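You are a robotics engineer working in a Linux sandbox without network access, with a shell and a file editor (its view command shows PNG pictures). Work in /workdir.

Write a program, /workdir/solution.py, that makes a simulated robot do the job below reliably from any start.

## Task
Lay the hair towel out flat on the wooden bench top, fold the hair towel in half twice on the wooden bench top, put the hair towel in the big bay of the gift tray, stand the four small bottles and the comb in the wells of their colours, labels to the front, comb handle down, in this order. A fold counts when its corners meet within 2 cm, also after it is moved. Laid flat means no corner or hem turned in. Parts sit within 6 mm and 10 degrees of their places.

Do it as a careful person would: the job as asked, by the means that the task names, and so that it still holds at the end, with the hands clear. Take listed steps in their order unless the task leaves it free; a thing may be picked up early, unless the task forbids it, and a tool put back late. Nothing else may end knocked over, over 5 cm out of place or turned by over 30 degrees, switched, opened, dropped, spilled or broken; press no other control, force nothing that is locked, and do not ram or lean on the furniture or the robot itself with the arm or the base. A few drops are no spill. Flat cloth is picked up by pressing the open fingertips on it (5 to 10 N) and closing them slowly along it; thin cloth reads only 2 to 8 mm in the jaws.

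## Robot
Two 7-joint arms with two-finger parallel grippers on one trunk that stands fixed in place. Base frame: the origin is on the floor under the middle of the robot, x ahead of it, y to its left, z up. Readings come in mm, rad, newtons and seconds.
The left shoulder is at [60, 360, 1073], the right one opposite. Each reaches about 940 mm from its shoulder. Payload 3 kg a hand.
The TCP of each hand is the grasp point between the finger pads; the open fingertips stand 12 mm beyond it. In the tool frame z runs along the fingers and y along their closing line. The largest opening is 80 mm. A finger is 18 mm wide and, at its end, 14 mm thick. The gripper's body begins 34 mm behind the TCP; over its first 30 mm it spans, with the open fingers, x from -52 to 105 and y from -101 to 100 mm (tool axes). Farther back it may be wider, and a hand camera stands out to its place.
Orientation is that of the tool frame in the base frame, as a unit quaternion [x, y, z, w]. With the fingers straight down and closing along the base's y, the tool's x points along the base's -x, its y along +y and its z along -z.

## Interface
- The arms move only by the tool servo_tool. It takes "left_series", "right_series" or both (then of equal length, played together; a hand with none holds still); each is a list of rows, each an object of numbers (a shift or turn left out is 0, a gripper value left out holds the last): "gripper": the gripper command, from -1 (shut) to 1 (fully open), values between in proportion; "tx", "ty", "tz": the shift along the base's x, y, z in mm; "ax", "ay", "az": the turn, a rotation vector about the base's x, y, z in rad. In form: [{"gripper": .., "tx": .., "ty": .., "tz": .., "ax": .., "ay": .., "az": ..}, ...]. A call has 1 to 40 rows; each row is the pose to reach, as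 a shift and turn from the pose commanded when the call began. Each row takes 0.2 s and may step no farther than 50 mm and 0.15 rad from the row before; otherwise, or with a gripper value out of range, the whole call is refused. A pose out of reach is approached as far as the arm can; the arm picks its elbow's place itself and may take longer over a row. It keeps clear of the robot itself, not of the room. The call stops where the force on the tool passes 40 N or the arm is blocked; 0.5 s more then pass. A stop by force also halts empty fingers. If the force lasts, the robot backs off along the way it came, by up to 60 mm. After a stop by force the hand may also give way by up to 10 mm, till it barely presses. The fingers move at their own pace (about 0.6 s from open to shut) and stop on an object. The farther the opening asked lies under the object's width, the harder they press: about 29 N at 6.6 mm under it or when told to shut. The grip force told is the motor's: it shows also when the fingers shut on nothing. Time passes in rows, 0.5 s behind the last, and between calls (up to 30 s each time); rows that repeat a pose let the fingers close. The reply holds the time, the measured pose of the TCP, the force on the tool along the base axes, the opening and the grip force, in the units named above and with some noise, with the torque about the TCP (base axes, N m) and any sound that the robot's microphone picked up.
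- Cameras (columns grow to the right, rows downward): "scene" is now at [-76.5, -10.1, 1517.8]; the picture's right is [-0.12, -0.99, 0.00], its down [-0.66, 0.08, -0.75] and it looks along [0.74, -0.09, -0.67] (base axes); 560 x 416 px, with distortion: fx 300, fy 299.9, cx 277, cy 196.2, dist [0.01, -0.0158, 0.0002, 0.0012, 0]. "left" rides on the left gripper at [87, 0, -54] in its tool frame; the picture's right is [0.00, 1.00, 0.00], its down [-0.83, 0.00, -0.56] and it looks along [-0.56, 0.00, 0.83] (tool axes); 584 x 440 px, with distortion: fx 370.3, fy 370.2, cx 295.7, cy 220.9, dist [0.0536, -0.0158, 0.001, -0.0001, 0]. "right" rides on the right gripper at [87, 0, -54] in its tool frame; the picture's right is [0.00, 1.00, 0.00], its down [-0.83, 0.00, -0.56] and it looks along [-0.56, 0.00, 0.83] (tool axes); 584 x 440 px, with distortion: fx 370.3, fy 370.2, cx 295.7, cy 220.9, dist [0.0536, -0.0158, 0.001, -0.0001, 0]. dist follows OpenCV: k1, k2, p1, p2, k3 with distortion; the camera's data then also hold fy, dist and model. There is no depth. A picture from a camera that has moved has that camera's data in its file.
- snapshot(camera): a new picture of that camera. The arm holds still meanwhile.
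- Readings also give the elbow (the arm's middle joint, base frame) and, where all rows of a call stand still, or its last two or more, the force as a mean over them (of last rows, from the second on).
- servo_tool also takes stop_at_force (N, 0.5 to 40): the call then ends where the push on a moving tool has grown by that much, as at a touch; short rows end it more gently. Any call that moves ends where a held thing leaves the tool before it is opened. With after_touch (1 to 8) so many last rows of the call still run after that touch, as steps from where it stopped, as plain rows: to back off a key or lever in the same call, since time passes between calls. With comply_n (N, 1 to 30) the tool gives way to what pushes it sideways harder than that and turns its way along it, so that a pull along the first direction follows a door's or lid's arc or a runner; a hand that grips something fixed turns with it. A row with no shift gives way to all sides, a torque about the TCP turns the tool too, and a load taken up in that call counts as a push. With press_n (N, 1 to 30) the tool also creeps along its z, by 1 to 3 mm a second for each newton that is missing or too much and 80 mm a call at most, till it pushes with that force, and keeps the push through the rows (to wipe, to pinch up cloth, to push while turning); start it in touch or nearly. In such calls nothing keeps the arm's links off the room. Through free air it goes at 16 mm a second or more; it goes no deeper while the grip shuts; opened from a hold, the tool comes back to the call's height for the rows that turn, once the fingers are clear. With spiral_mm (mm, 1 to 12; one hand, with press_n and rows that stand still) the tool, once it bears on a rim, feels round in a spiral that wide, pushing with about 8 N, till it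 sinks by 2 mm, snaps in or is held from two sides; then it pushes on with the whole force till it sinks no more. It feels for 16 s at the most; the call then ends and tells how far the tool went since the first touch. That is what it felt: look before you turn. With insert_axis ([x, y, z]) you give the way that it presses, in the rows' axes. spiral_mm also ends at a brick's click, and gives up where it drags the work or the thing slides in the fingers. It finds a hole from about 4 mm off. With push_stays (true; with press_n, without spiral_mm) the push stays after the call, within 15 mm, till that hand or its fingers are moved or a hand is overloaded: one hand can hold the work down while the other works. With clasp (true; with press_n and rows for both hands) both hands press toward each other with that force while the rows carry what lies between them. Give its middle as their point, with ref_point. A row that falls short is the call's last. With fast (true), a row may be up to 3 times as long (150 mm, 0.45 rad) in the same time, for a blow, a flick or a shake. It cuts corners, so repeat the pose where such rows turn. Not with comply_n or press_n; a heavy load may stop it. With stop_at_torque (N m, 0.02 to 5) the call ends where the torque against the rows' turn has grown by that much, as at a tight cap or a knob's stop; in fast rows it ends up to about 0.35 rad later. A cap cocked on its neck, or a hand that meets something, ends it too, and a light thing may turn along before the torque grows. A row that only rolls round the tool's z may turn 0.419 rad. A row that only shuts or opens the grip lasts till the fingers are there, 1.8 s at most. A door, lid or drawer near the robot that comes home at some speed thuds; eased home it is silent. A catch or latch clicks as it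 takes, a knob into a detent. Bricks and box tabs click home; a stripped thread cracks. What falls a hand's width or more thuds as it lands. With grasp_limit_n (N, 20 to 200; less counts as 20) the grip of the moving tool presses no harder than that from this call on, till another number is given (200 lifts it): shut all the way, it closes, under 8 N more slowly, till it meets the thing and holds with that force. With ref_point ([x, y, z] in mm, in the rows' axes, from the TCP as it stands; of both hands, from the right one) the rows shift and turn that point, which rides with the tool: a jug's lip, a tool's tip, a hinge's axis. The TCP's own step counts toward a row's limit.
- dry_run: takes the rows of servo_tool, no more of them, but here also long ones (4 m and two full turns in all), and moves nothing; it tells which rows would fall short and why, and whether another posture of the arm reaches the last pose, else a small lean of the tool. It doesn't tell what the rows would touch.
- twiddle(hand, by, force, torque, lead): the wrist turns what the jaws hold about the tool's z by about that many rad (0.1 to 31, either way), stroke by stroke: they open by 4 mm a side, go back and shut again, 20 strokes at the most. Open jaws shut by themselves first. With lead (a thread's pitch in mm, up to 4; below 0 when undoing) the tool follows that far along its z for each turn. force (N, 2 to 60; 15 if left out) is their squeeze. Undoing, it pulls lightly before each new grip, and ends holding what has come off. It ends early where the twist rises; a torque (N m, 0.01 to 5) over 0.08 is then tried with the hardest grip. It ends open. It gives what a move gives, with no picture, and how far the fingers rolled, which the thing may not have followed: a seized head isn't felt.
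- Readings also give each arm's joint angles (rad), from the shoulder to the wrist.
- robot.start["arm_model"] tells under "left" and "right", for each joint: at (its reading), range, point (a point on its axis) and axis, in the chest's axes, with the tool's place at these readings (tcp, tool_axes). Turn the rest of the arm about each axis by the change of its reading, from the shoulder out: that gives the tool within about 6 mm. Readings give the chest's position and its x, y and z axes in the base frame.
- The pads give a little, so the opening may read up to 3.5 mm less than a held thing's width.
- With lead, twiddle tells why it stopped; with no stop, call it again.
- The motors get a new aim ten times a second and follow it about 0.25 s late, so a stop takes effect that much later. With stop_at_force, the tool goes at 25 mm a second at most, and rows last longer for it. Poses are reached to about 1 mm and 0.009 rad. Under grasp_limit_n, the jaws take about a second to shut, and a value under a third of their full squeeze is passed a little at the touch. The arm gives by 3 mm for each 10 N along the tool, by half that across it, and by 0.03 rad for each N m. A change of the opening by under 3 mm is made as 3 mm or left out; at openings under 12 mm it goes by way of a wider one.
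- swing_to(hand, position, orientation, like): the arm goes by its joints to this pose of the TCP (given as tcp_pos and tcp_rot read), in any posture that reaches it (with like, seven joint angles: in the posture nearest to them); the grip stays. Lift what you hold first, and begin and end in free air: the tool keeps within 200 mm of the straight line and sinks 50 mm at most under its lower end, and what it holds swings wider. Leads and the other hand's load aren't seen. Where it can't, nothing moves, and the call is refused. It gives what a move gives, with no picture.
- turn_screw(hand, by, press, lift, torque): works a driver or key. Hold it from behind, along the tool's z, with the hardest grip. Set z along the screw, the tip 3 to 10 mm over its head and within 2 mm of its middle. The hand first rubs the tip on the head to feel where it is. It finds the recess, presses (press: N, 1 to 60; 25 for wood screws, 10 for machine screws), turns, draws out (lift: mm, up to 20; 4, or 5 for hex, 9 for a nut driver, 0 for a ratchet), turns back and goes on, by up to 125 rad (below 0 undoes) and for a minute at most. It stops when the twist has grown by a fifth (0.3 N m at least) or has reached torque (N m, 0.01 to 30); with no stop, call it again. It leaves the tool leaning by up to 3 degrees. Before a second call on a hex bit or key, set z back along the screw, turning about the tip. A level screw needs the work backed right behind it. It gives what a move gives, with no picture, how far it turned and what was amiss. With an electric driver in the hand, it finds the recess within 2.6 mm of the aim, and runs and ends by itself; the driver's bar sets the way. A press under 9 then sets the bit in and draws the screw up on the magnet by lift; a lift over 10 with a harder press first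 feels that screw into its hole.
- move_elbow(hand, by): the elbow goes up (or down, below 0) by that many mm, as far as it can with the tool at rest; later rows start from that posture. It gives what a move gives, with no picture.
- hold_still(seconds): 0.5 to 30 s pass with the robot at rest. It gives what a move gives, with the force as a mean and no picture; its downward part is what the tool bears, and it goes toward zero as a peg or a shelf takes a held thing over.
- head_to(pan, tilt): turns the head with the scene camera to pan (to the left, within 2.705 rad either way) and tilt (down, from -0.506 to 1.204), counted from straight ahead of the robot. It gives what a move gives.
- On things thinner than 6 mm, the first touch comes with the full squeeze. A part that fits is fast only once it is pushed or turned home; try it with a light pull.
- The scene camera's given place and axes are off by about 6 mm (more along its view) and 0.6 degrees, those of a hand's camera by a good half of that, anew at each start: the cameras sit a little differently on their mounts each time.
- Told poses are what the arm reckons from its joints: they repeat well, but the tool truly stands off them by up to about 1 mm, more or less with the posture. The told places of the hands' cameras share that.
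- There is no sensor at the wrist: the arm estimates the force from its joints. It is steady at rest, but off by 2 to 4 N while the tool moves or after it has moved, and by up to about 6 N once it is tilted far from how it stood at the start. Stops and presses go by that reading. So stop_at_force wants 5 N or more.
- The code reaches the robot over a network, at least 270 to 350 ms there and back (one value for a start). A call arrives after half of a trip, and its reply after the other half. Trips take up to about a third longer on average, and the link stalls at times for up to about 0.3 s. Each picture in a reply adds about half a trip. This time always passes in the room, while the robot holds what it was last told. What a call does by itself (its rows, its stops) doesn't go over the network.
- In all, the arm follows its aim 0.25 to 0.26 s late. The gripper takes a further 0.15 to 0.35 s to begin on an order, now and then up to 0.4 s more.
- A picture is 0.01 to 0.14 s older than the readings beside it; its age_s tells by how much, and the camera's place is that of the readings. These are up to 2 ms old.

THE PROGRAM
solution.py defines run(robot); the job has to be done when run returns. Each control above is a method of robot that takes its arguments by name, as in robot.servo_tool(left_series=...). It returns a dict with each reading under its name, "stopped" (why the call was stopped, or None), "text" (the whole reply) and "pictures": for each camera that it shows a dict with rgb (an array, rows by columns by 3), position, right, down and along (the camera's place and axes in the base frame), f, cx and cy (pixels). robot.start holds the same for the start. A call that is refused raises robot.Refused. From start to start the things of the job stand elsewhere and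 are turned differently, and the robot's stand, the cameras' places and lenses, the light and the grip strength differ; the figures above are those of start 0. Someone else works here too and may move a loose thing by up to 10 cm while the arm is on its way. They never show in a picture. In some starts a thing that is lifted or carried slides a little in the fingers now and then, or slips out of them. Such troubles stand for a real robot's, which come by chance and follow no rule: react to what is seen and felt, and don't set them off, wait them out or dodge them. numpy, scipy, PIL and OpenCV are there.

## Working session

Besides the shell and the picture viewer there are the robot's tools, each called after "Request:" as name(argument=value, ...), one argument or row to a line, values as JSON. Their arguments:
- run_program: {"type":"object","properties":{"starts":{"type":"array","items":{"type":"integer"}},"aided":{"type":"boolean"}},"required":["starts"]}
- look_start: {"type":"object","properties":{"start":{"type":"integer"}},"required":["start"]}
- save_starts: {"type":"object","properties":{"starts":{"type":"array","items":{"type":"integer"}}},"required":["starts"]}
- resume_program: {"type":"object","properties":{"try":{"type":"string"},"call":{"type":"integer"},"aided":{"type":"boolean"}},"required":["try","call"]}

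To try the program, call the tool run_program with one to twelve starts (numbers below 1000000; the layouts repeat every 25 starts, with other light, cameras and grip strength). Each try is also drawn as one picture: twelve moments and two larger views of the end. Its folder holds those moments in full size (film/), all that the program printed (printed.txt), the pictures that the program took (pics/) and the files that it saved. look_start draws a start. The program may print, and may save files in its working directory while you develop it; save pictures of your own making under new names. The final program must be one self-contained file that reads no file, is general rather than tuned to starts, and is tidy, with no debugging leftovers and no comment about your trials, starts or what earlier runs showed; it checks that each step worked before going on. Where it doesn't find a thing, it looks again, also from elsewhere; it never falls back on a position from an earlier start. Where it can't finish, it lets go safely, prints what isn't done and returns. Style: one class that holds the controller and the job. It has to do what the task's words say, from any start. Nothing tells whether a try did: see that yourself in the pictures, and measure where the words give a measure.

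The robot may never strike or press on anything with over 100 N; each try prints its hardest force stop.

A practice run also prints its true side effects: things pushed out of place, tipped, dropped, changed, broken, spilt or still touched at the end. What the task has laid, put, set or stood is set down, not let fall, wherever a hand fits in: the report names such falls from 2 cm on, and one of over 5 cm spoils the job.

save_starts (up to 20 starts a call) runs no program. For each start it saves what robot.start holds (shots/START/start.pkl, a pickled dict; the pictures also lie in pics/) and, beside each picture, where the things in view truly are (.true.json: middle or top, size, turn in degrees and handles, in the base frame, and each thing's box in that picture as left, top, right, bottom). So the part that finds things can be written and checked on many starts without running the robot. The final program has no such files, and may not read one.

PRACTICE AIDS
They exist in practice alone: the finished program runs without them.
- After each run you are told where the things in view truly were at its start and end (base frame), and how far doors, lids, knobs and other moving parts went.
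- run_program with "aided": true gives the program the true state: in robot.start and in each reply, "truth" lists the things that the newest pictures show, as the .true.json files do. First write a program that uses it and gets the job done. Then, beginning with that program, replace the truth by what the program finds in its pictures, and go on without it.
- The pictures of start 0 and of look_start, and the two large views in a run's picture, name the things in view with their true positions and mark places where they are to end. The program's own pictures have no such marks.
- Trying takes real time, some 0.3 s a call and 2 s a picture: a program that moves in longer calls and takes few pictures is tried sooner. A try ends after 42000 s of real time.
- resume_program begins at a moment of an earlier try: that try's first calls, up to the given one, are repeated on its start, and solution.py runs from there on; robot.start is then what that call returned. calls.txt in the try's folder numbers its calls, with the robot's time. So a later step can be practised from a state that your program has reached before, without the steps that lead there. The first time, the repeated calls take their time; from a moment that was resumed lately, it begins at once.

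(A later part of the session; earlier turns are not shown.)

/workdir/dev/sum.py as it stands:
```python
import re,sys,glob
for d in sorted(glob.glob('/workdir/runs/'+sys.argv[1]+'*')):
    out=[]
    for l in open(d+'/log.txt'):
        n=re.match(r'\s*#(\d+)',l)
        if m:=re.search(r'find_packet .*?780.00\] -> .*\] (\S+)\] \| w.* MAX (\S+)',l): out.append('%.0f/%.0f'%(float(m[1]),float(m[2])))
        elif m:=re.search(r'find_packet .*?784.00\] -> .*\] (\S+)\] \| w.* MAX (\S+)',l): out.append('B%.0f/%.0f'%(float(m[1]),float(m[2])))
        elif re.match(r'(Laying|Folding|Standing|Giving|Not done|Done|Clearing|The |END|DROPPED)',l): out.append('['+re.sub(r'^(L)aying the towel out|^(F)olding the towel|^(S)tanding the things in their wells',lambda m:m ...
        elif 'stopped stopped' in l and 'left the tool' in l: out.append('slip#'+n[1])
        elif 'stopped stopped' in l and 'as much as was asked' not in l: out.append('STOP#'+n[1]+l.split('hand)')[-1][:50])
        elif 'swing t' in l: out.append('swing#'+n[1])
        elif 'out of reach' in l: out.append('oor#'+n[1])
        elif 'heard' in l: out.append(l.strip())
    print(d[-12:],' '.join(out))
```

Request:
run_program(
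  starts=[637,638,639,640,641,642,643,644,645,646,647,648],
  aided=true,
)

```text
start 637: the program ran to its end; ended at 881 s after 438 calls; force stops 0; side effects: none; picture: runs/052_start637/film.png
truly, at the start (base frame, mm): hair towel middle [694.0, 206.0, 809.0], its own corners [[791.0, 265.0, 783.0], [675.0, 179.0, 783.0], [582.0, 262.0, 783.0], [820.0, 197.0, 790.0]], 19% lying open; wooden bench top top [770.0, -50.0, 780.0], turned -90.0 degrees; big bay of the gift tray top [667.0, -140.0, 784.0], turned -90.0 degrees; mini shampoo middle [721.0, -360.0, 833.0], turned -141.0 degrees; mini conditioner middle [628.0, -395.0, 841.0], turned -105.0 degrees; hair oil middle [616.0, -285.0, 829.0], turned 165.0 degrees; hair serum middle [568.0, -415.0, 833.0], turned -90.0 degrees; comb middle [568.0, -359.0, 855.0], turned -90.0 degrees; kit board middle [600.0, -355.0, 795.0], turned -90.0 degrees; lab beaker middle [995.0, 325.0, 827.0], turned 180.0 degrees; gift tray middle [705.0, -140.0, 798.0], turned -90.0 degrees
truly, at the end (base frame, mm): hair towel middle [694.0, 206.0, 809.0], its own corners [[791.0, 265.0, 783.0], [675.0, 179.0, 784.0], [582.0, 262.0, 783.0], [820.0, 198.0, 789.0]], 19% lying open; wooden bench top top [770.0, -50.0, 780.0], turned -90.0 degrees; big bay of the gift tray top [668.0, -139.0, 784.0], turned -90.0 degrees; mini shampoo middle [834.0, -62.0, 837.0], turned -89.0 degrees; mini conditioner middle [834.0, -111.0, 837.0], turned -90.0 degrees; hair oil middle [834.0, -156.0, 825.0], turned 180.0 degrees; hair serum middle [834.0, -190.0, 829.0], turned 178.0 degrees; comb middle [837.0, -225.0, 852.0], turned -1.0 degrees; kit board middle [600.0, -355.0, 795.0], turned -90.0 degrees
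truly, parts that move: flip lid turns from 0 (shut) to 165 (open) degrees: 0 at the start, 0 to 0 on the way, 0 at the end; flip lid turns from 0 (shut) to 165 (open) degrees: 0 at the start, 0 to 0 on the way, 0 at the end; flip lid turns from 0 (shut) to 165 (open) degrees: 0 at the start, 0 to 0 on the way, 0 at the end; flip lid turns from 0 (shut) to 165 (open) degrees: 0 at the start, 0 to 0 on the way, 0 at the end; flip lid turns from 0 (shut) to 165 (open) degrees: 0 at the start, 0 to 0 on the way, 0 at the end

start 638: the program ran to its end; ended at 1438 s after 695 calls; force stops 1, the hardest at 40 N; side effects: none; picture: runs/052_start638/film.png
truly, at the start (base frame, mm): hair towel middle [658.0, 52.0, 803.0], its own corners [[772.0, 98.0, 783.0], [638.0, 38.0, 785.0], [567.0, 146.0, 784.0], [727.0, -64.0, 784.0]], 24% lying open; wooden bench top top [770.0, -150.0, 780.0], turned -90.0 degrees; big bay of the gift tray top [667.0, -240.0, 784.0], turned -90.0 degrees; mini shampoo middle [763.0, -448.0, 833.0], turned -107.0 degrees; mini conditioner middle [628.0, -495.0, 841.0], turned -105.0 degrees; hair oil middle [604.0, -593.0, 821.0], turned -2.0 degrees; hair serum middle [568.0, -515.0, 833.0], turned -90.0 degrees; comb middle [568.0, -459.0, 855.0], turned -90.0 degrees; kit board middle [600.0, -455.0, 795.0], turned -90.0 degrees; gift tray middle [705.0, -240.0, 798.0], turned -90.0 degrees; lab beaker middle [995.0, 225.0, 827.0], turned -180.0 degrees
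truly, at the end (base frame, mm): hair towel middle [665.0, 57.0, 801.0], its own corners [[772.0, 98.0, 783.0], [642.0, 45.0, 785.0], [556.0, 149.0, 786.0], [723.0, -76.0, 784.0]], 25% lying open; wooden bench top top [770.0, -150.0, 780.0], turned -90.0 degrees; big bay of the gift tray top [667.0, -239.0, 784.0], turned -90.0 degrees; mini shampoo middle [832.0, -161.0, 837.0], turned -91.0 degrees; mini conditioner middle [833.0, -210.0, 837.0], turned -91.0 degrees; hair oil middle [834.0, -255.0, 825.0], turned 0.0 degrees; hair serum middle [833.0, -289.0, 829.0], turned -179.0 degrees; comb middle [837.0, -321.0, 852.0], turned 0.0 degrees; kit board middle [600.0, -455.0, 795.0], turned -90.0 degrees
truly, parts that move: flip lid turns from 0 (shut) to 165 (open) degrees: 0 at the start, 0 to 0 on the way, 0 at the end; flip lid turns from 0 (shut) to 165 (open) degrees: 0 at the start, 0 to 0 on the way, 0 at the end; flip lid turns from 0 (shut) to 165 (open) degrees: 0 at the start, 0 to 0 on the way, 0 at the end; flip lid turns from 0 (shut) to 165 (open) degrees: 0 at the start, 0 to 0 on the way, 0 at the end; flip lid turns from 0 (shut) to 165 (open) degrees: 0 at the start, 0 to 0 on the way, 0 at the end; flip lid turns from 0 (shut) to 165 (open) degrees: -0 at the start, -0 to -0 on the way, -0 at the end

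start 639: the program ran to its end; ended at 377 s after 185 calls; force stops 0; side effects: none; picture: runs/052_start639/film.png
truly, at the start (base frame, mm): hair towel middle [720.0, 21.0, 810.0], its own corners [[825.0, 66.0, 783.0], [696.0, -3.0, 784.0], [613.0, 92.0, 784.0], [845.0, -1.0, 783.0]], 19% lying open; wooden bench top top [770.0, -250.0, 780.0], turned -90.0 degrees; big bay of the gift tray top [667.0, -340.0, 784.0], turned -90.0 degrees; mini shampoo middle [583.0, -699.0, 833.0], turned 94.0 degrees; mini conditioner middle [628.0, -595.0, 841.0], turned -105.0 degrees; hair oil middle [658.0, -494.0, 829.0], turned -117.0 degrees; hair serum middle [568.0, -615.0, 833.0], turned -90.0 degrees; comb middle [568.0, -559.0, 855.0], turned -90.0 degrees; kit board middle [600.0, -555.0, 795.0], turned -90.0 degrees; gift tray middle [705.0, -340.0, 798.0], turned -90.0 degrees
truly, at the end (base frame, mm): hair towel middle [720.0, 21.0, 810.0], its own corners [[825.0, 66.0, 783.0], [696.0, -3.0, 784.0], [613.0, 92.0, 784.0], [845.0, -1.0, 783.0]], 19% lying open; wooden bench top top [770.0, -250.0, 780.0], turned -90.0 degrees; big bay of the gift tray top [668.0, -339.0, 784.0], turned -90.0 degrees; mini shampoo middle [834.0, -263.0, 837.0], turned -91.0 degrees; mini conditioner middle [834.0, -312.0, 837.0], turned -91.0 degrees; hair oil middle [834.0, -357.0, 825.0], turned -2.0 degrees; hair serum middle [833.0, -391.0, 829.0], turned 179.0 degrees; comb middle [757.0, -482.0, 783.0], turned -81.0 degrees; kit board middle [600.0, -555.0, 795.0], turned -90.0 degrees
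truly, parts that move: flip lid turns from 0 (shut) to 165 (open) degrees: 0 at the start, 0 to 0 on the way, 0 at the end; flip lid turns from 0 (shut) to 165 (open) degrees: 0 at the start, 0 to 0 on the way, 0 at the end; flip lid turns from 0 (shut) to 165 (open) degrees: 0 at the start, 0 to 0 on the way, 0 at the end; flip lid turns from 0 (shut) to 165 (open) degrees: 0 at the start, 0 to 0 on the way, 0 at the end

start 640: the program ran to its end; ended at 1273 s after 621 calls; force stops 0; side effects: none; picture: runs/052_start640/film.png
truly, at the start (base frame, mm): hair towel middle [699.0, 66.0, 808.0], its own corners [[813.0, 77.0, 783.0], [681.0, 40.0, 783.0], [641.0, 178.0, 783.0], [701.0, -11.0, 784.0]], 20% lying open; wooden bench top top [770.0, -150.0, 780.0], turned -90.0 degrees; big bay of the gift tray top [667.0, -240.0, 784.0], turned -90.0 degrees; mini shampoo middle [621.0, -594.0, 833.0], turned -147.0 degrees; mini conditioner middle [628.0, -495.0, 841.0], turned -105.0 degrees; hair oil middle [722.0, -413.0, 821.0], turned 44.0 degrees; hair serum middle [568.0, -515.0, 833.0], turned -90.0 degrees; comb middle [568.0, -459.0, 855.0], turned -90.0 degrees; kit board middle [600.0, -455.0, 795.0], turned -90.0 degrees; gift tray middle [705.0, -240.0, 798.0], turned -90.0 degrees
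truly, at the end (base frame, mm): hair towel middle [699.0, 66.0, 808.0], its own corners [[813.0, 77.0, 783.0], [681.0, 40.0, 783.0], [641.0, 178.0, 783.0], [701.0, -11.0, 784.0]], 20% lying open; wooden bench top top [770.0, -150.0, 780.0], turned -90.0 degrees; big bay of the gift tray top [667.0, -239.0, 784.0], turned -90.0 degrees; mini shampoo middle [833.0, -162.0, 837.0], turned -90.0 degrees; mini conditioner middle [834.0, -211.0, 837.0], turned -90.0 degrees; hair oil middle [833.0, -255.0, 825.0], turned 1.0 degrees; hair serum middle [833.0, -290.0, 829.0], turned -180.0 degrees; comb middle [717.0, -455.0, 787.0], turned 67.0 degrees; kit board middle [601.0, -455.0, 795.0], turned -90.0 degrees
truly, parts that move: flip lid turns from 0 (shut) to 165 (open) degrees: 0 at the start, 0 to 0 on the way, 0 at the end; flip lid turns from 0 (shut) to 165 (open) degrees: 0 at the start, 0 to 0 on the way, 0 at the end; flip lid turns from 0 (shut) to 165 (open) degrees: 0 at the start, 0 to 0 on the way, 0 at the end; flip lid turns from 0 (shut) to 165 (open) degrees: 0 at the start, 0 to 0 on the way, 0 at the end

start 641: the program ran to its end; ended at 468 s after 225 calls; force stops 0; side effects: none; picture: runs/052_start641/film.png
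truly, at the start (base frame, mm): hair towel middle [608.0, 13.0, 807.0], its own corners [[725.0, 25.0, 783.0], [593.0, -13.0, 783.0], [544.0, 126.0, 783.0], [613.0, -69.0, 783.0]], 21% lying open; wooden bench top top [770.0, -250.0, 780.0], turned -90.0 degrees; big bay of the gift tray top [667.0, -340.0, 784.0], turned -90.0 degrees; mini shampoo middle [530.0, -692.0, 833.0], turned -96.0 degrees; mini conditioner middle [628.0, -595.0, 841.0], turned -105.0 degrees; hair oil middle [706.0, -656.0, 821.0], turned 38.0 degrees; hair serum middle [568.0, -615.0, 833.0], turned -90.0 degrees; comb middle [568.0, -559.0, 855.0], turned -90.0 degrees
truly, at the end (base frame, mm): hair towel middle [608.0, 13.0, 807.0], its own corners [[725.0, 25.0, 783.0], [593.0, -13.0, 783.0], [544.0, 126.0, 783.0], [613.0, -69.0, 783.0]], 21% lying open; wooden bench top top [770.0, -250.0, 780.0], turned -90.0 degrees; big bay of the gift tray top [667.0, -337.0, 784.0], turned -90.0 degrees; mini shampoo middle [833.0, -260.0, 837.0], turned -92.0 degrees; mini conditioner middle [833.0, -309.0, 837.0], turned -90.0 degrees; hair oil middle [833.0, -353.0, 825.0], turned 1.0 degrees; hair serum middle [833.0, -388.0, 829.0], turned 179.0 degrees; comb middle [778.0, -462.0, 783.0], turned 83.0 degrees; kit board middle [600.0, -555.0, 795.0], turned -90.0 degrees
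truly, parts that move: flip lid turns from 0 (shut) to 165 (open) degrees: 0 at the start, 0 to 0 on the way, 0 at the end; flip lid turns from 0 (shut) to 165 (open) degrees: 0 at the start, 0 to 0 on the way, 0 at the end; flip lid turns from 0 (shut) to 165 (open) degrees: 0 at the start, 0 to 0 on the way, 0 at the end; flip lid turns from 0 (shut) to 165 (open) degrees: 0 at the start, 0 to 0 on the way, 0 at the end; flip lid turns from 0 (shut) to 165 (open) degrees: 0 at the start, 0 to 0 on the way, 0 at the end

start 642: the program ran to its end; ended at 852 s after 436 calls; force stops 0; side effects: none; picture: runs/052_start642/film.png
truly, at the start (base frame, mm): hair towel middle [742.0, 141.0, 809.0], its own corners [[845.0, 187.0, 783.0], [717.0, 118.0, 785.0], [635.0, 212.0, 784.0], [866.0, 125.0, 784.0]], 19% lying open; wooden bench top top [770.0, -150.0, 780.0], turned -90.0 degrees; big bay of the gift tray top [667.0, -240.0, 784.0], turned -90.0 degrees; mini shampoo middle [731.0, -458.0, 833.0], turned -55.0 degrees; mini conditioner middle [628.0, -495.0, 841.0], turned -105.0 degrees; hair oil middle [652.0, -669.0, 821.0], turned 50.0 degrees; hair serum middle [568.0, -515.0, 833.0], turned -90.0 degrees; comb middle [568.0, -459.0, 855.0], turned -90.0 degrees; kit board middle [600.0, -455.0, 795.0], turned -90.0 degrees; gift tray middle [705.0, -240.0, 798.0], turned -90.0 degrees
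truly, at the end (base frame, mm): hair towel middle [742.0, 141.0, 809.0], its own corners [[845.0, 187.0, 783.0], [717.0, 118.0, 785.0], [635.0, 212.0, 784.0], [866.0, 125.0, 784.0]], 19% lying open; wooden bench top top [770.0, -150.0, 780.0], turned -90.0 degrees; big bay of the gift tray top [667.0, -239.0, 784.0], turned -90.0 degrees; mini shampoo middle [833.0, -162.0, 837.0], turned -90.0 degrees; mini conditioner middle [834.0, -211.0, 837.0], turned -90.0 degrees; hair oil middle [833.0, -256.0, 825.0], turned 0.0 degrees; hair serum middle [833.0, -290.0, 829.0], turned -180.0 degrees; comb middle [830.0, -325.0, 852.0], turned 180.0 degrees; kit board middle [599.0, -455.0, 795.0], turned -90.0 degrees
truly, parts that move: flip lid turns from 0 (shut) to 165 (open) degrees: 0 at the start, 0 to 0 on the way, 0 at the end; flip lid turns from 0 (shut) to 165 (open) degrees: 0 at the start, 0 to 0 on the way, 0 at the end; flip lid turns from 0 (shut) to 165 (open) degrees: 0 at the start, 0 to 0 on the way, 0 at the end; top drawer unit drawer slides from 0 (shut) to 455 (open) mm: 0 at the start, 0 to 0 on the way, 0 at the end; flip lid turns from 0 (shut) to 165 (open) degrees: 0 at the start, 0 to 0 on the way, 0 at the end; flip lid turns from 0 (shut) to 165 (open) degrees: -0 at the start, -0 to -0 on the way, -0 at the end; flip lid turns from 0 (shut) to 165 (open) degrees: -0 at the start, -0 to -0 on the way, -0 at the end; flip lid turns from 0 (shut) to 165 (open) degrees: 0 at the start, 0 to 0 on the way, 0 at the end

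start 643: the program ran to its end; ended at 1303 s after 619 calls; force stops 0; side effects: none; picture: runs/052_start643/film.png
truly, at the start (base frame, mm): hair towel middle [622.0, 26.0, 808.0], its own corners [[739.0, 37.0, 783.0], [599.0, 4.0, 783.0], [558.0, 138.0, 783.0], [627.0, -63.0, 783.0]], 22% lying open; wooden bench top top [770.0, -200.0, 780.0], turned -90.0 degrees; big bay of the gift tray top [667.0, -290.0, 784.0], turned -90.0 degrees; mini shampoo middle [606.0, -461.0, 841.0], turned 112.0 degrees; mini conditioner middle [628.0, -545.0, 841.0], turned -105.0 degrees; hair oil middle [735.0, -446.0, 821.0], turned -96.0 degrees; hair serum middle [568.0, -565.0, 833.0], turned -90.0 degrees; comb middle [568.0, -509.0, 855.0], turned -90.0 degrees; kit board middle [600.0, -505.0, 795.0], turned -90.0 degrees; gift tray middle [705.0, -290.0, 798.0], turned -90.0 degrees
truly, at the end (base frame, mm): hair towel middle [620.0, 22.0, 802.0], its own corners [[738.0, 41.0, 783.0], [602.0, 4.0, 783.0], [550.0, 139.0, 787.0], [641.0, -65.0, 783.0]], 22% lying open; wooden bench top top [770.0, -200.0, 780.0], turned -90.0 degrees; big bay of the gift tray top [667.0, -289.0, 784.0], turned -90.0 degrees; mini shampoo middle [833.0, -212.0, 837.0], turned -91.0 degrees; mini conditioner middle [833.0, -260.0, 837.0], turned -90.0 degrees; hair oil middle [833.0, -305.0, 825.0], turned 180.0 degrees; hair serum middle [834.0, -340.0, 829.0], turned 176.0 degrees; comb middle [723.0, -68.0, 785.0], turned 90.0 degrees; kit board middle [600.0, -505.0, 795.0], turned -90.0 degrees
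truly, parts that move: flip lid turns from 0 (shut) to 165 (open) degrees: 0 at the start, 0 to 0 on the way, 0 at the end; flip lid turns from 0 (shut) to 165 (open) degrees: 0 at the start, 0 to 0 on the way, 0 at the end; flip lid turns from 0 (shut) to 165 (open) degrees: 0 at the start, 0 to 0 on the way, 0 at the end; flip lid turns from 0 (shut) to 165 (open) degrees: 0 at the start, 0 to 0 on the way, 0 at the end

start 644: the program ran to its end; ended at 810 s after 409 calls; force stops 0; side effects: none; picture: runs/052_start644/film.png
truly, at the start (base frame, mm): hair towel middle [672.0, 197.0, 809.0], its own corners [[775.0, 249.0, 783.0], [652.0, 169.0, 783.0], [564.0, 262.0, 783.0], [799.0, 178.0, 786.0]], 19% lying open; wooden bench top top [770.0, -100.0, 780.0], turned -90.0 degrees; big bay of the gift tray top [667.0, -190.0, 784.0], turned -90.0 degrees; mini shampoo middle [731.0, -464.0, 833.0], turned -166.0 degrees; mini conditioner middle [625.0, -438.0, 841.0], turned -103.0 degrees; hair oil middle [743.0, -385.0, 821.0], turned -7.0 degrees; hair serum middle [565.0, -460.0, 833.0], turned -88.0 degrees; comb middle [564.0, -403.0, 855.0], turned -88.0 degrees; kit board middle [596.0, -399.0, 795.0], turned -88.0 degrees; lab beaker middle [995.0, 275.0, 827.0], turned -180.0 degrees; gift tray middle [705.0, -190.0, 798.0], turned -90.0 degrees
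truly, at the end (base frame, mm): hair towel middle [672.0, 197.0, 809.0], its own corners [[775.0, 249.0, 783.0], [652.0, 169.0, 783.0], [564.0, 262.0, 783.0], [799.0, 178.0, 786.0]], 19% lying open; wooden bench top top [770.0, -100.0, 780.0], turned -90.0 degrees; big bay of the gift tray top [667.0, -190.0, 784.0], turned -90.0 degrees; mini shampoo middle [833.0, -115.0, 837.0], turned -89.0 degrees; mini conditioner middle [833.0, -162.0, 837.0], turned -90.0 degrees; hair oil middle [833.0, -207.0, 825.0], turned 179.0 degrees; hair serum middle [833.0, -241.0, 829.0], turned 179.0 degrees; comb middle [830.0, -276.0, 851.0], turned -179.0 degrees; kit board middle [595.0, -399.0, 795.0], turned -88.0 degrees
truly, parts that move: flip lid turns from 0 (shut) to 165 (open) degrees: 0 at the start, 0 to 0 on the way, 0 at the end; flip lid turns from 0 (shut) to 165 (open) degrees: 0 at the start, 0 to 0 on the way, 0 at the end; flip lid turns from 0 (shut) to 165 (open) degrees: 0 at the start, 0 to 0 on the way, 0 at the end; flip lid turns from 0 (shut) to 165 (open) degrees: 0 at the start, 0 to 0 on the way, 0 at the end

start 645: the program ran to its end; ended at 2049 s after 949 calls; force stops 0; side effects: none; picture: runs/052_start645/film.png
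truly, at the start (base frame, mm): hair towel middle [653.0, 89.0, 809.0], its own corners [[763.0, 129.0, 783.0], [631.0, 70.0, 785.0], [559.0, 177.0, 783.0], [672.0, 5.0, 783.0]], 21% lying open; wooden bench top top [770.0, -150.0, 780.0], turned -90.0 degrees; big bay of the gift tray top [667.0, -240.0, 784.0], turned -90.0 degrees; mini shampoo middle [646.0, -390.0, 841.0], turned -140.0 degrees; mini conditioner middle [628.0, -495.0, 841.0], turned -105.0 degrees; hair oil middle [587.0, -391.0, 829.0], turned 60.0 degrees; hair serum middle [568.0, -515.0, 833.0], turned -90.0 degrees; comb middle [568.0, -459.0, 855.0], turned -90.0 degrees; kit board middle [600.0, -455.0, 795.0], turned -90.0 degrees; gift tray middle [705.0, -240.0, 798.0], turned -90.0 degrees
truly, at the end (base frame, mm): hair towel middle [653.0, 88.0, 807.0], its own corners [[763.0, 129.0, 783.0], [631.0, 70.0, 785.0], [559.0, 177.0, 783.0], [679.0, -4.0, 783.0]], 21% lying open; wooden bench top top [770.0, -150.0, 780.0], turned -90.0 degrees; big bay of the gift tray top [667.0, -242.0, 784.0], turned -91.0 degrees; mini shampoo middle [834.0, -167.0, 837.0], turned -92.0 degrees; mini conditioner middle [834.0, -216.0, 837.0], turned -91.0 degrees; hair oil middle [833.0, -260.0, 825.0], turned 180.0 degrees; hair serum middle [833.0, -296.0, 829.0], turned 178.0 degrees; comb middle [685.0, -475.0, 783.0], turned 177.0 degrees; kit board middle [599.0, -455.0, 795.0], turned -90.0 degrees
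truly, parts that move: flip lid turns from 0 (shut) to 165 (open) degrees: 0 at the start, 0 to 0 on the way, 0 at the end; flip lid turns from 0 (shut) to 165 (open) degrees: 0 at the start, 0 to 0 on the way, 0 at the end; flip lid turns from 0 (shut) to 165 (open) degrees: 0 at the start, 0 to 0 on the way, 0 at the end; flip lid turns from 0 (shut) to 165 (open) degrees: 0 at the start, 0 to 0 on the way, 0 at the end

start 646: the program ran to its end; ended at 913 s after 460 calls; force stops 0; side effects: none; picture: runs/052_start646/film.png
truly, at the start (base frame, mm): hair towel middle [658.0, 131.0, 809.0], its own corners [[762.0, 179.0, 783.0], [632.0, 108.0, 784.0], [552.0, 203.0, 784.0], [780.0, 105.0, 784.0]], 19% lying open; wooden bench top top [770.0, -150.0, 780.0], turned -90.0 degrees; big bay of the gift tray top [667.0, -240.0, 784.0], turned -90.0 degrees; mini shampoo middle [739.0, -452.0, 833.0], turned 20.0 degrees; mini conditioner middle [622.0, -493.0, 841.0], turned -107.0 degrees; hair oil middle [593.0, -609.0, 821.0], turned -153.0 degrees; hair serum middle [561.0, -511.0, 833.0], turned -92.0 degrees; comb middle [563.0, -454.0, 855.0], turned -92.0 degrees; kit board middle [595.0, -452.0, 795.0], turned -92.0 degrees; gift tray middle [705.0, -240.0, 798.0], turned -90.0 degrees; lab beaker middle [995.0, 225.0, 827.0], turned 180.0 degrees
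truly, at the end (base frame, mm): hair towel middle [658.0, 131.0, 807.0], its own corners [[762.0, 179.0, 783.0], [632.0, 109.0, 785.0], [548.0, 202.0, 784.0], [782.0, 107.0, 783.0]], 20% lying open; wooden bench top top [770.0, -150.0, 780.0], turned -90.0 degrees; big bay of the gift tray top [668.0, -241.0, 784.0], turned -90.0 degrees; mini shampoo middle [835.0, -164.0, 837.0], turned -88.0 degrees; mini conditioner middle [834.0, -213.0, 837.0], turned -91.0 degrees; hair oil middle [834.0, -257.0, 825.0], turned -178.0 degrees; hair serum middle [834.0, -293.0, 829.0], turned 0.0 degrees; comb middle [832.0, -325.0, 852.0], turned -180.0 degrees; kit board middle [596.0, -452.0, 795.0], turned -92.0 degrees
truly, parts that move: flip lid turns from 0 (shut) to 165 (open) degrees: 0 at the start, 0 to 0 on the way, 0 at the end; flip lid turns from 0 (shut) to 165 (open) degrees: 0 at the start, 0 to 0 on the way, 0 at the end; flip lid turns from 0 (shut) to 165 (open) degrees: 0 at the start, 0 to 0 on the way, 0 at the end; flip lid turns from 0 (shut) to 165 (open) degrees: 0 at the start, 0 to 0 on the way, 0 at the end

start 647: the program ran to its end; ended at 1474 s after 693 calls; force stops 0; side effects: none; picture: runs/052_start647/film.png
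truly, at the start (base frame, mm): hair towel middle [653.0, 25.0, 808.0], its own corners [[765.0, 58.0, 783.0], [631.0, 9.0, 785.0], [557.0, 118.0, 784.0], [688.0, -64.0, 783.0]], 21% lying open; wooden bench top top [770.0, -250.0, 780.0], turned -90.0 degrees; big bay of the gift tray top [667.0, -340.0, 784.0], turned -90.0 degrees; mini shampoo middle [747.0, -607.0, 833.0], turned -76.0 degrees; mini conditioner middle [628.0, -595.0, 841.0], turned -105.0 degrees; hair oil middle [651.0, -688.0, 794.0], turned 180.0 degrees; hair serum middle [568.0, -615.0, 833.0], turned -90.0 degrees; comb middle [568.0, -559.0, 855.0], turned -90.0 degrees
truly, at the end (base frame, mm): hair towel middle [653.0, 25.0, 808.0], its own corners [[765.0, 58.0, 783.0], [631.0, 9.0, 785.0], [557.0, 118.0, 784.0], [689.0, -66.0, 783.0]], 21% lying open; wooden bench top top [770.0, -250.0, 780.0], turned -90.0 degrees; big bay of the gift tray top [667.0, -339.0, 784.0], turned -90.0 degrees; mini shampoo middle [833.0, -262.0, 837.0], turned -91.0 degrees; mini conditioner middle [833.0, -311.0, 837.0], turned -90.0 degrees; hair oil middle [834.0, -356.0, 825.0], turned 179.0 degrees; hair serum middle [833.0, -390.0, 829.0], turned 178.0 degrees; comb middle [574.0, -125.0, 783.0], turned -90.0 degrees; kit board middle [600.0, -555.0, 795.0], turned -90.0 degrees
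truly, parts that move: top drawer unit drawer slides from 0 (shut) to 455 (open) mm: 0 at the start, 0 to 0 on the way, 0 at the end; flip lid turns from 0 (shut) to 165 (open) degrees: 0 at the start, 0 to 0 on the way, 0 at the end; flip lid turns from 0 (shut) to 165 (open) degrees: 0 at the start, 0 to 0 on the way, 0 at the end; flip lid turns from 0 (shut) to 165 (open) degrees: 0 at the start, 0 to 0 on the way, 0 at the end; flip lid turns from 0 (shut) to 165 (open) degrees: 0 at the start, 0 to 0 on the way, 0 at the end; flip lid turns from 0 (shut) to 165 (open) degrees: 0 at the start, 0 to 0 on the way, 0 at the end

start 648: the program ran to its end; ended at 1019 s after 503 calls; force stops 0; side effects: none; picture: runs/052_start648/film.png
truly, at the start (base frame, mm): hair towel middle [725.0, 84.0, 808.0], its own corners [[820.0, 149.0, 783.0], [702.0, 59.0, 783.0], [618.0, 146.0, 786.0], [855.0, 88.0, 797.0]], 20% lying open; wooden bench top top [770.0, -150.0, 780.0], turned -90.0 degrees; big bay of the gift tray top [667.0, -240.0, 784.0], turned -90.0 degrees; mini shampoo middle [742.0, -423.0, 833.0], turned 19.0 degrees; mini conditioner middle [622.0, -491.0, 841.0], turned -105.0 degrees; hair oil middle [760.0, -583.0, 821.0], turned -172.0 degrees; hair serum middle [562.0, -512.0, 833.0], turned -90.0 degrees; comb middle [562.0, -455.0, 855.0], turned -90.0 degrees; kit board middle [594.0, -451.0, 795.0], turned -90.0 degrees; gift tray middle [705.0, -240.0, 798.0], turned -90.0 degrees
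truly, at the end (base frame, mm): hair towel middle [725.0, 84.0, 808.0], its own corners [[820.0, 149.0, 783.0], [702.0, 59.0, 783.0], [618.0, 146.0, 786.0], [855.0, 88.0, 797.0]], 20% lying open; wooden bench top top [770.0, -150.0, 780.0], turned -90.0 degrees; big bay of the gift tray top [669.0, -237.0, 784.0], turned -90.0 degrees; mini shampoo middle [835.0, -160.0, 837.0], turned -89.0 degrees; mini conditioner middle [835.0, -208.0, 837.0], turned -90.0 degrees; hair oil middle [835.0, -253.0, 825.0], turned 0.0 degrees; hair serum middle [835.0, -288.0, 829.0], turned -180.0 degrees; comb middle [832.0, -322.0, 851.0], turned 179.0 degrees; kit board middle [595.0, -451.0, 795.0], turned -89.0 degrees
truly, parts that move: top drawer unit drawer slides from 0 (shut) to 455 (open) mm: 0 at the start, 0 to 0 on the way, 0 at the end; flip lid turns from 0 (shut) to 165 (open) degrees: 0 at the start, 0 to 0 on the way, 0 at the end; flip lid turns from 0 (shut) to 165 (open) degrees: 0 at the start, 0 to 0 on the way, 0 at the end; flip lid turns from 0 (shut) to 165 (open) degrees: 0 at the start, 0 to 0 on the way, 0 at the end; flip lid turns from 0 (shut) to 165 (open) degrees: 0 at the start, 0 to 0 on the way, 0 at the end; flip lid turns from 0 (shut) to 165 (open) degrees: 0 at the start, 0 to 0 on the way, 0 at the end
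```

```bash
cd /workdir && python3 dev/sum.py 052 && ls src && wc -l src/* && cat dev/b9.py
```

```text
052_start637 [DROPPED at [640.7, -314.6, 950.8]] [S: dropped for practice.] [S: the comb has slid in the fingers.] swing#178 [END 261 [] | T [838.0, -225.0] z784.0 y0.0 t1] [DROPPED at [796.4, -240.5, 941.8]] [END 349 [] | T [837.0, -225.0] z784.0 y0.0 t0] [DROPPED at [708.0, -286.5, 938.6]] [END 437 [] | T [837.0, -225.0] z784.0 y-1.0 t0]
052_start638 [DROPPED at [641.4, -415.3, 937.8]] [S: dropped for practice.] [S: the fingers missed the comb.] [END 266 [] | T [830.0, -324.0] z784.0 y180.0 t1] [DROPPED at [712.1, -382.5, 940.0]] [S: the comb is not where it was.] [S: the fingers missed the comb.] STOP#376: the force on the tool passed its limit at 40 N ( [S: stopped in row 2 (right hand): the force on the tool passed its lim] swing#415 [END 435 [] | T [830.0, -324.0] z784.0 y-179.0 t1] [DROPPED at [694.6, -391.4, 937.9]] swing#450 [S: the fingers missed the comb.] [END 694 [] | T [837.0, -321.0] z784.0 y0.0 t3]
052_start639 [DROPPED at [754.9, -463.3, 940.4]] [S: dropped for practice.] [END 184 ['comb'] | T [757.0, -482.0] z780.0 y-81.0 t90]
052_start640 [S: the shampoo has slid in the fingers.] [DROPPED at [717.1, -378.9, 938.7]] [S: dropped for practice.] slip#205 [S: stopped in row 5 (right hand): the held thing left the tool; the co] [S: stopped in row 3 (right hand): the force on the tool changed by as ] [S: stopped in row 2 (right hand): the force on the tool changed by as ] [S: stopped in row 3 (right hand): the force on the tool changed by as ] [S: stopped in row 3 (right hand): the force on the tool changed by as ] [S: stopped in row 3 (right hand): the force on the tool changed by as ] [S: stopped in row 3 (right hand): the force on the tool changed by as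 ] [S: stopped in row 3 (right hand): the force on the tool changed by as ] [S: stopped in row 3 (right hand): the force on the tool changed by as ] [S: stopped in row 3 (right hand): the force on the tool changed by as ] [S: stopped in row 3 (right hand): the force on the tool changed by as ] [S: stopped in row 3 (right hand): the force on the tool changed by as ] [S: stopped in row 3 (right hand): the force on the tool changed by as ] [S: stopped in row 3 (right hand): the force on the tool changed by as ] [S: stopped in row 3 (right hand): the force on the tool changed by as ] [S: stopped in row 2 (right hand): the force on the tool changed by as ] [S: stopped in row 3 (right hand): the force on the tool changed by as ] [S: stopped in row 3 (right hand): the force on the tool changed by as ] [S: stopped in row 3 (right hand): the force on the tool changed by as ] [S: stopped in row 3 (right hand): the force on the tool changed by as ] [END 620 ['comb'] | T [717.0, -455.0] z780.0 y67.0 t94]
052_start641 swing#19 slip#126 [S: stopped in row 3 (right hand): the held thing left the tool; the co] [DROPPED at [716.9, -475.4, 937.8]] [S: dropped for practice.] [END 224 ['comb'] | T [778.0, -462.0] z780.0 y83.0 t90]
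052_start642 swing#99 [DROPPED at [623.7, -422.5, 938.5]] [S: dropped for practice.] [END 257 [] | T [831.0, -322.0] z784.0 y-180.0 t2] [DROPPED at [730.9, -371.2, 950.1]] [END 346 [] | T [837.0, -324.0] z784.0 y0.0 t0] [DROPPED at [758.7, -359.3, 940.5]] [END 435 [] | T [830.0, -325.0] z784.0 y180.0 t1]
052_start643 [DROPPED at [623.7, -473.5, 938.1]] [S: dropped for practice.] [S: the comb is not where it was.] [S: stopped in row 2 (right hand): the force on the tool changed by as ] [S: stopped in row 2 (right hand): the force on the tool changed by as ] [S: stopped in row 2 (right hand): the force on the tool changed by as ] [S: stopped in row 2 (right hand): the force on the tool changed by as ] [S: stopped in row 2 (right hand): the force on the tool changed by as ] [S: stopped in row 2 (right hand): the force on the tool changed by as ] [S: stopped in row 2 (right hand): the force on the tool changed by as ] [S: stopped in row 2 (right hand): the force on the tool changed by as ] [S: stopped in row 2 (right hand): the force on the tool changed by as ] [S: stopped in row 2 (right hand): the force on the tool changed by as ] [S: stopped in row 2 (right hand): the force on the tool changed by as ] [S: stopped in row 2 (right hand): the force on the tool changed by as ] [S: stopped in row 2 (right hand): the force on the tool changed by as ] [S: stopped in row 2 (right hand): the force on the tool changed by as ] [S: stopped in row 2 (right hand): the force on the tool changed by as ] [S: stopped in row 2 (right hand): the force on the tool changed by as ] [S: stopped in row 2 (right hand): the force on the tool changed by as ] [S: stopped in row 2 (right hand): the force on the tool changed by as ] [END 617 ['comb'] | T [723.0, -68.0] z780.0 y90.0 t90]
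052_start644 [DROPPED at [619.1, -370.0, 937.6]] [S: dropped for practice.] [END 225 [] | T [837.0, -276.0] z784.0 y-2.0 t0] [DROPPED at [687.4, -344.7, 938.8]] [S: the comb is not where it was.] [END 304 [] | T [837.0, -276.0] z784.0 y0.0 t0] [DROPPED at [705.5, -337.3, 939.1]] [END 408 [] | T [830.0, -276.0] z784.0 y-179.0 t0]
052_start645 [S: the shampoo is not where it was.] [S: the shampoo is not where it was.] [DROPPED at [641.8, -415.1, 938.5]] [S: dropped for practice.] [END 293 [] | T [836.0, -327.0] z784.0 y-1.0 t0] [DROPPED at [741.3, -372.2, 940.2]] [END 384 [] | T [830.0, -327.0] z784.0 y-179.0 t0] [DROPPED at [747.4, -369.4, 940.2]] [S: stopped in row 2 (right hand): the force on the tool changed by as ] [S: stopped in row 2 (right hand): the force on the tool changed by as ] [S: stopped in row 2 (right hand): the force on the tool changed by as ] [S: stopped in row 2 (right hand): the force on the tool changed by as ] [S: stopped in row 2 (right hand): the force on the tool changed by as ] [S: stopped in row 2 (right hand): the force on the tool changed by as ] [S: stopped in row 2 (right hand): the force on the tool changed by as ] [S: stopped in row 3 (right hand): the force on the tool changed by as ] [S: stopped in row 2 (right hand): the force on the tool changed by as ] [S: stopped in row 2 (right hand): the force on the tool changed by as ] [S: stopped in row 2 (right hand): the force on the tool changed by as ] swing#627 [S: stopped in row 2 (right hand): the force on the tool changed by as ] [S: stopped in row 2 (right hand): the force on the tool changed by as ] swing#671 [S: stopped in row 2 (right hand): the force on the tool changed by as ] [S: stopped in row 2 (right hand): the force on the tool changed by as ] [S: stopped in row 2 (right hand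): the force on the tool changed by as ] [S: stopped in row 2 (right hand): the force on the tool changed by as ] [S: stopped in row 2 (right hand): the force on the tool changed by as ] [S: stopped in row 2 (right hand): the force on the tool changed by as ] swing#799 [S: stopped in row 2 (right hand): the force on the tool changed by as ] [S: stopped in row 2 (right hand): the force on the tool changed by as ] [S: stopped in row 2 (right hand): the force on the tool changed by as ] swing#864 [S: stopped in row 2 (right hand): the force on the tool changed by as ] [S: stopped in row 2 (right hand): the force on the tool changed by as ] [S: stopped in row 2 (right hand): the force on the tool changed by as ] [S: stopped in row 2 (right hand): the force on the tool changed by as ] [END 948 ['comb'] | T [685.0, -475.0] z780.0 y177.0 t90]
052_start646 [S: the shampoo has slid in the fingers.] slip#144 [S: stopped in row 3 (right hand): the held thing left the tool; the co] [DROPPED at [640.1, -411.5, 938.4]] [S: dropped for practice.] slip#225 [S: stopped in row 3 (right hand): the held thing left the tool; the co] [END 309 [] | T [837.0, -326.0] z784.0 y0.0 t0] [DROPPED at [792.6, -345.0, 939.8]] [END 368 [] | T [837.0, -326.0] z784.0 y0.0 t0] [DROPPED at [791.6, -344.8, 940.4]] [END 459 [] | T [832.0, -325.0] z784.0 y-180.0 t1]
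052_start647 swing#17 [DROPPED at [641.7, -516.1, 937.5]] [S: dropped for practice.] [S: the comb is not where it was.] [END 692 ['comb'] | T [574.0, -125.0] z780.0 y-90.0 t90]
052_start648 [DROPPED at [752.4, -360.8, 939.0]] [S: dropped for practice.] [S: the comb is not where it was.] [END 255 [] | T [838.0, -325.0] z784.0 y0.0 t0] [DROPPED at [705.8, -387.0, 938.9]] [S: the comb does not go in.] [END 389 [] | T [833.0, -322.0] z784.0 y-180.0 t3] [END again failed the fingers missed the comb] [S: the comb is not where it was.] [S: the fingers missed the comb.] [S: the fingers missed the comb.] [END 502 [] | T [832.0, -322.0] z784.0 y179.0 t0]
a_head.py
b_see.py
b_z_plan.py
c_ctrl.py
d_towel.py
e_fold.py
f_bay.py
g_items.py
h_job.py
   368 src/a_head.py
   295 src/b_see.py
   199 src/b_z_plan.py
   213 src/c_ctrl.py
   260 src/d_towel.py
    66 src/e_fold.py
    97 src/f_bay.py
   289 src/g_items.py
    41 src/h_job.py
  1828 total
class Dropper(Dev):
    """dev only: lets the comb fall somewhere along its way"""
    armed=None; first=True
    def pick_up(s,t,p):
        g=Dev.pick_up(s,t,p)
        if t.item is COMB and s.first: s.first=False; s.home=p; s.armed=int(s.rng.choice([4,5,6,7,8,9,10,12,14]))
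        return g
    def play(s,rows,**o):
        if s.armed is not None:
            if s.armed<len(rows) or o:
                k=min(s.armed,len(rows)-1); s.armed=None; g=s.gap('right')+4
                rows=rows[:k+2]; rows=[r if i<max(k-2,0) else {'right':(r['right'][0],g)} for i,r in enumerate(rows)]
                Dev.play(s,rows); print('DROPPED at',_f(s.tcp('right')))
                s.call('servo_tool',right_series=[{'tz':30.},{'tz':50.,'gripper':-1.}]+[{'tz':50.}]*3)
                raise Setback('dropped for practice')
            s.armed-=len(rows)
        return Dev.play(s,rows,**o)
    def again(s):
        pose=s.inspect(COMB,seats(COMB,s.tray)[0]); s.settled.discard(COMB)
        w=grips(COMB,pose); ob=s.obstacles(COMB,{})
        goals=[s.home,nudged(s.home,vec(0,0,0,0,0,180))]
        c=np.array([w.cost+strain(w,pose,BENCH+48)+strain(w,g,BENCH+48)+crowding(w,pose,ob) for g in goals]); k,i=np.unravel_index(np.argmin(c),c.shape)
        t=Transfer(0,COMB,Pose(w.at[i],w.axes[i]),w.width[i],goals[k]); g=s.pick_up(t,pose)
        way=s.way_to(COMB,g,goals[k],ob); n=len(way)-3-int(s.rng.integers(1,8))
        s.go({'right':way[:n]},step=35.); s.armed=3
        try: s.go({'right':way[n-2::-1][:6]},step=35.,rest=3)
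        except Setback as e: s.withdraw()
def run(robot):
    j=Dropper(robot); j.rng=np.random.default_rng(int(robot.start['pictures']['scene']['f']*1000))
    for t in robot.start.get('truth',[]): j.seen[t['name']]=t
    j.prepare(); j.park('left')
    try:
        for k in range(3):
            j.stand_items(); print('END',j.n,[i.name for i in ITEMS if i not in j.settled],j.tr(COMB))
            if k==2 or len(j.settled)<5: break
            try: j.again()
            except Setback as e: print('END again failed',e); j.withdraw()
    finally: j.dump()
    j.park('right')
```

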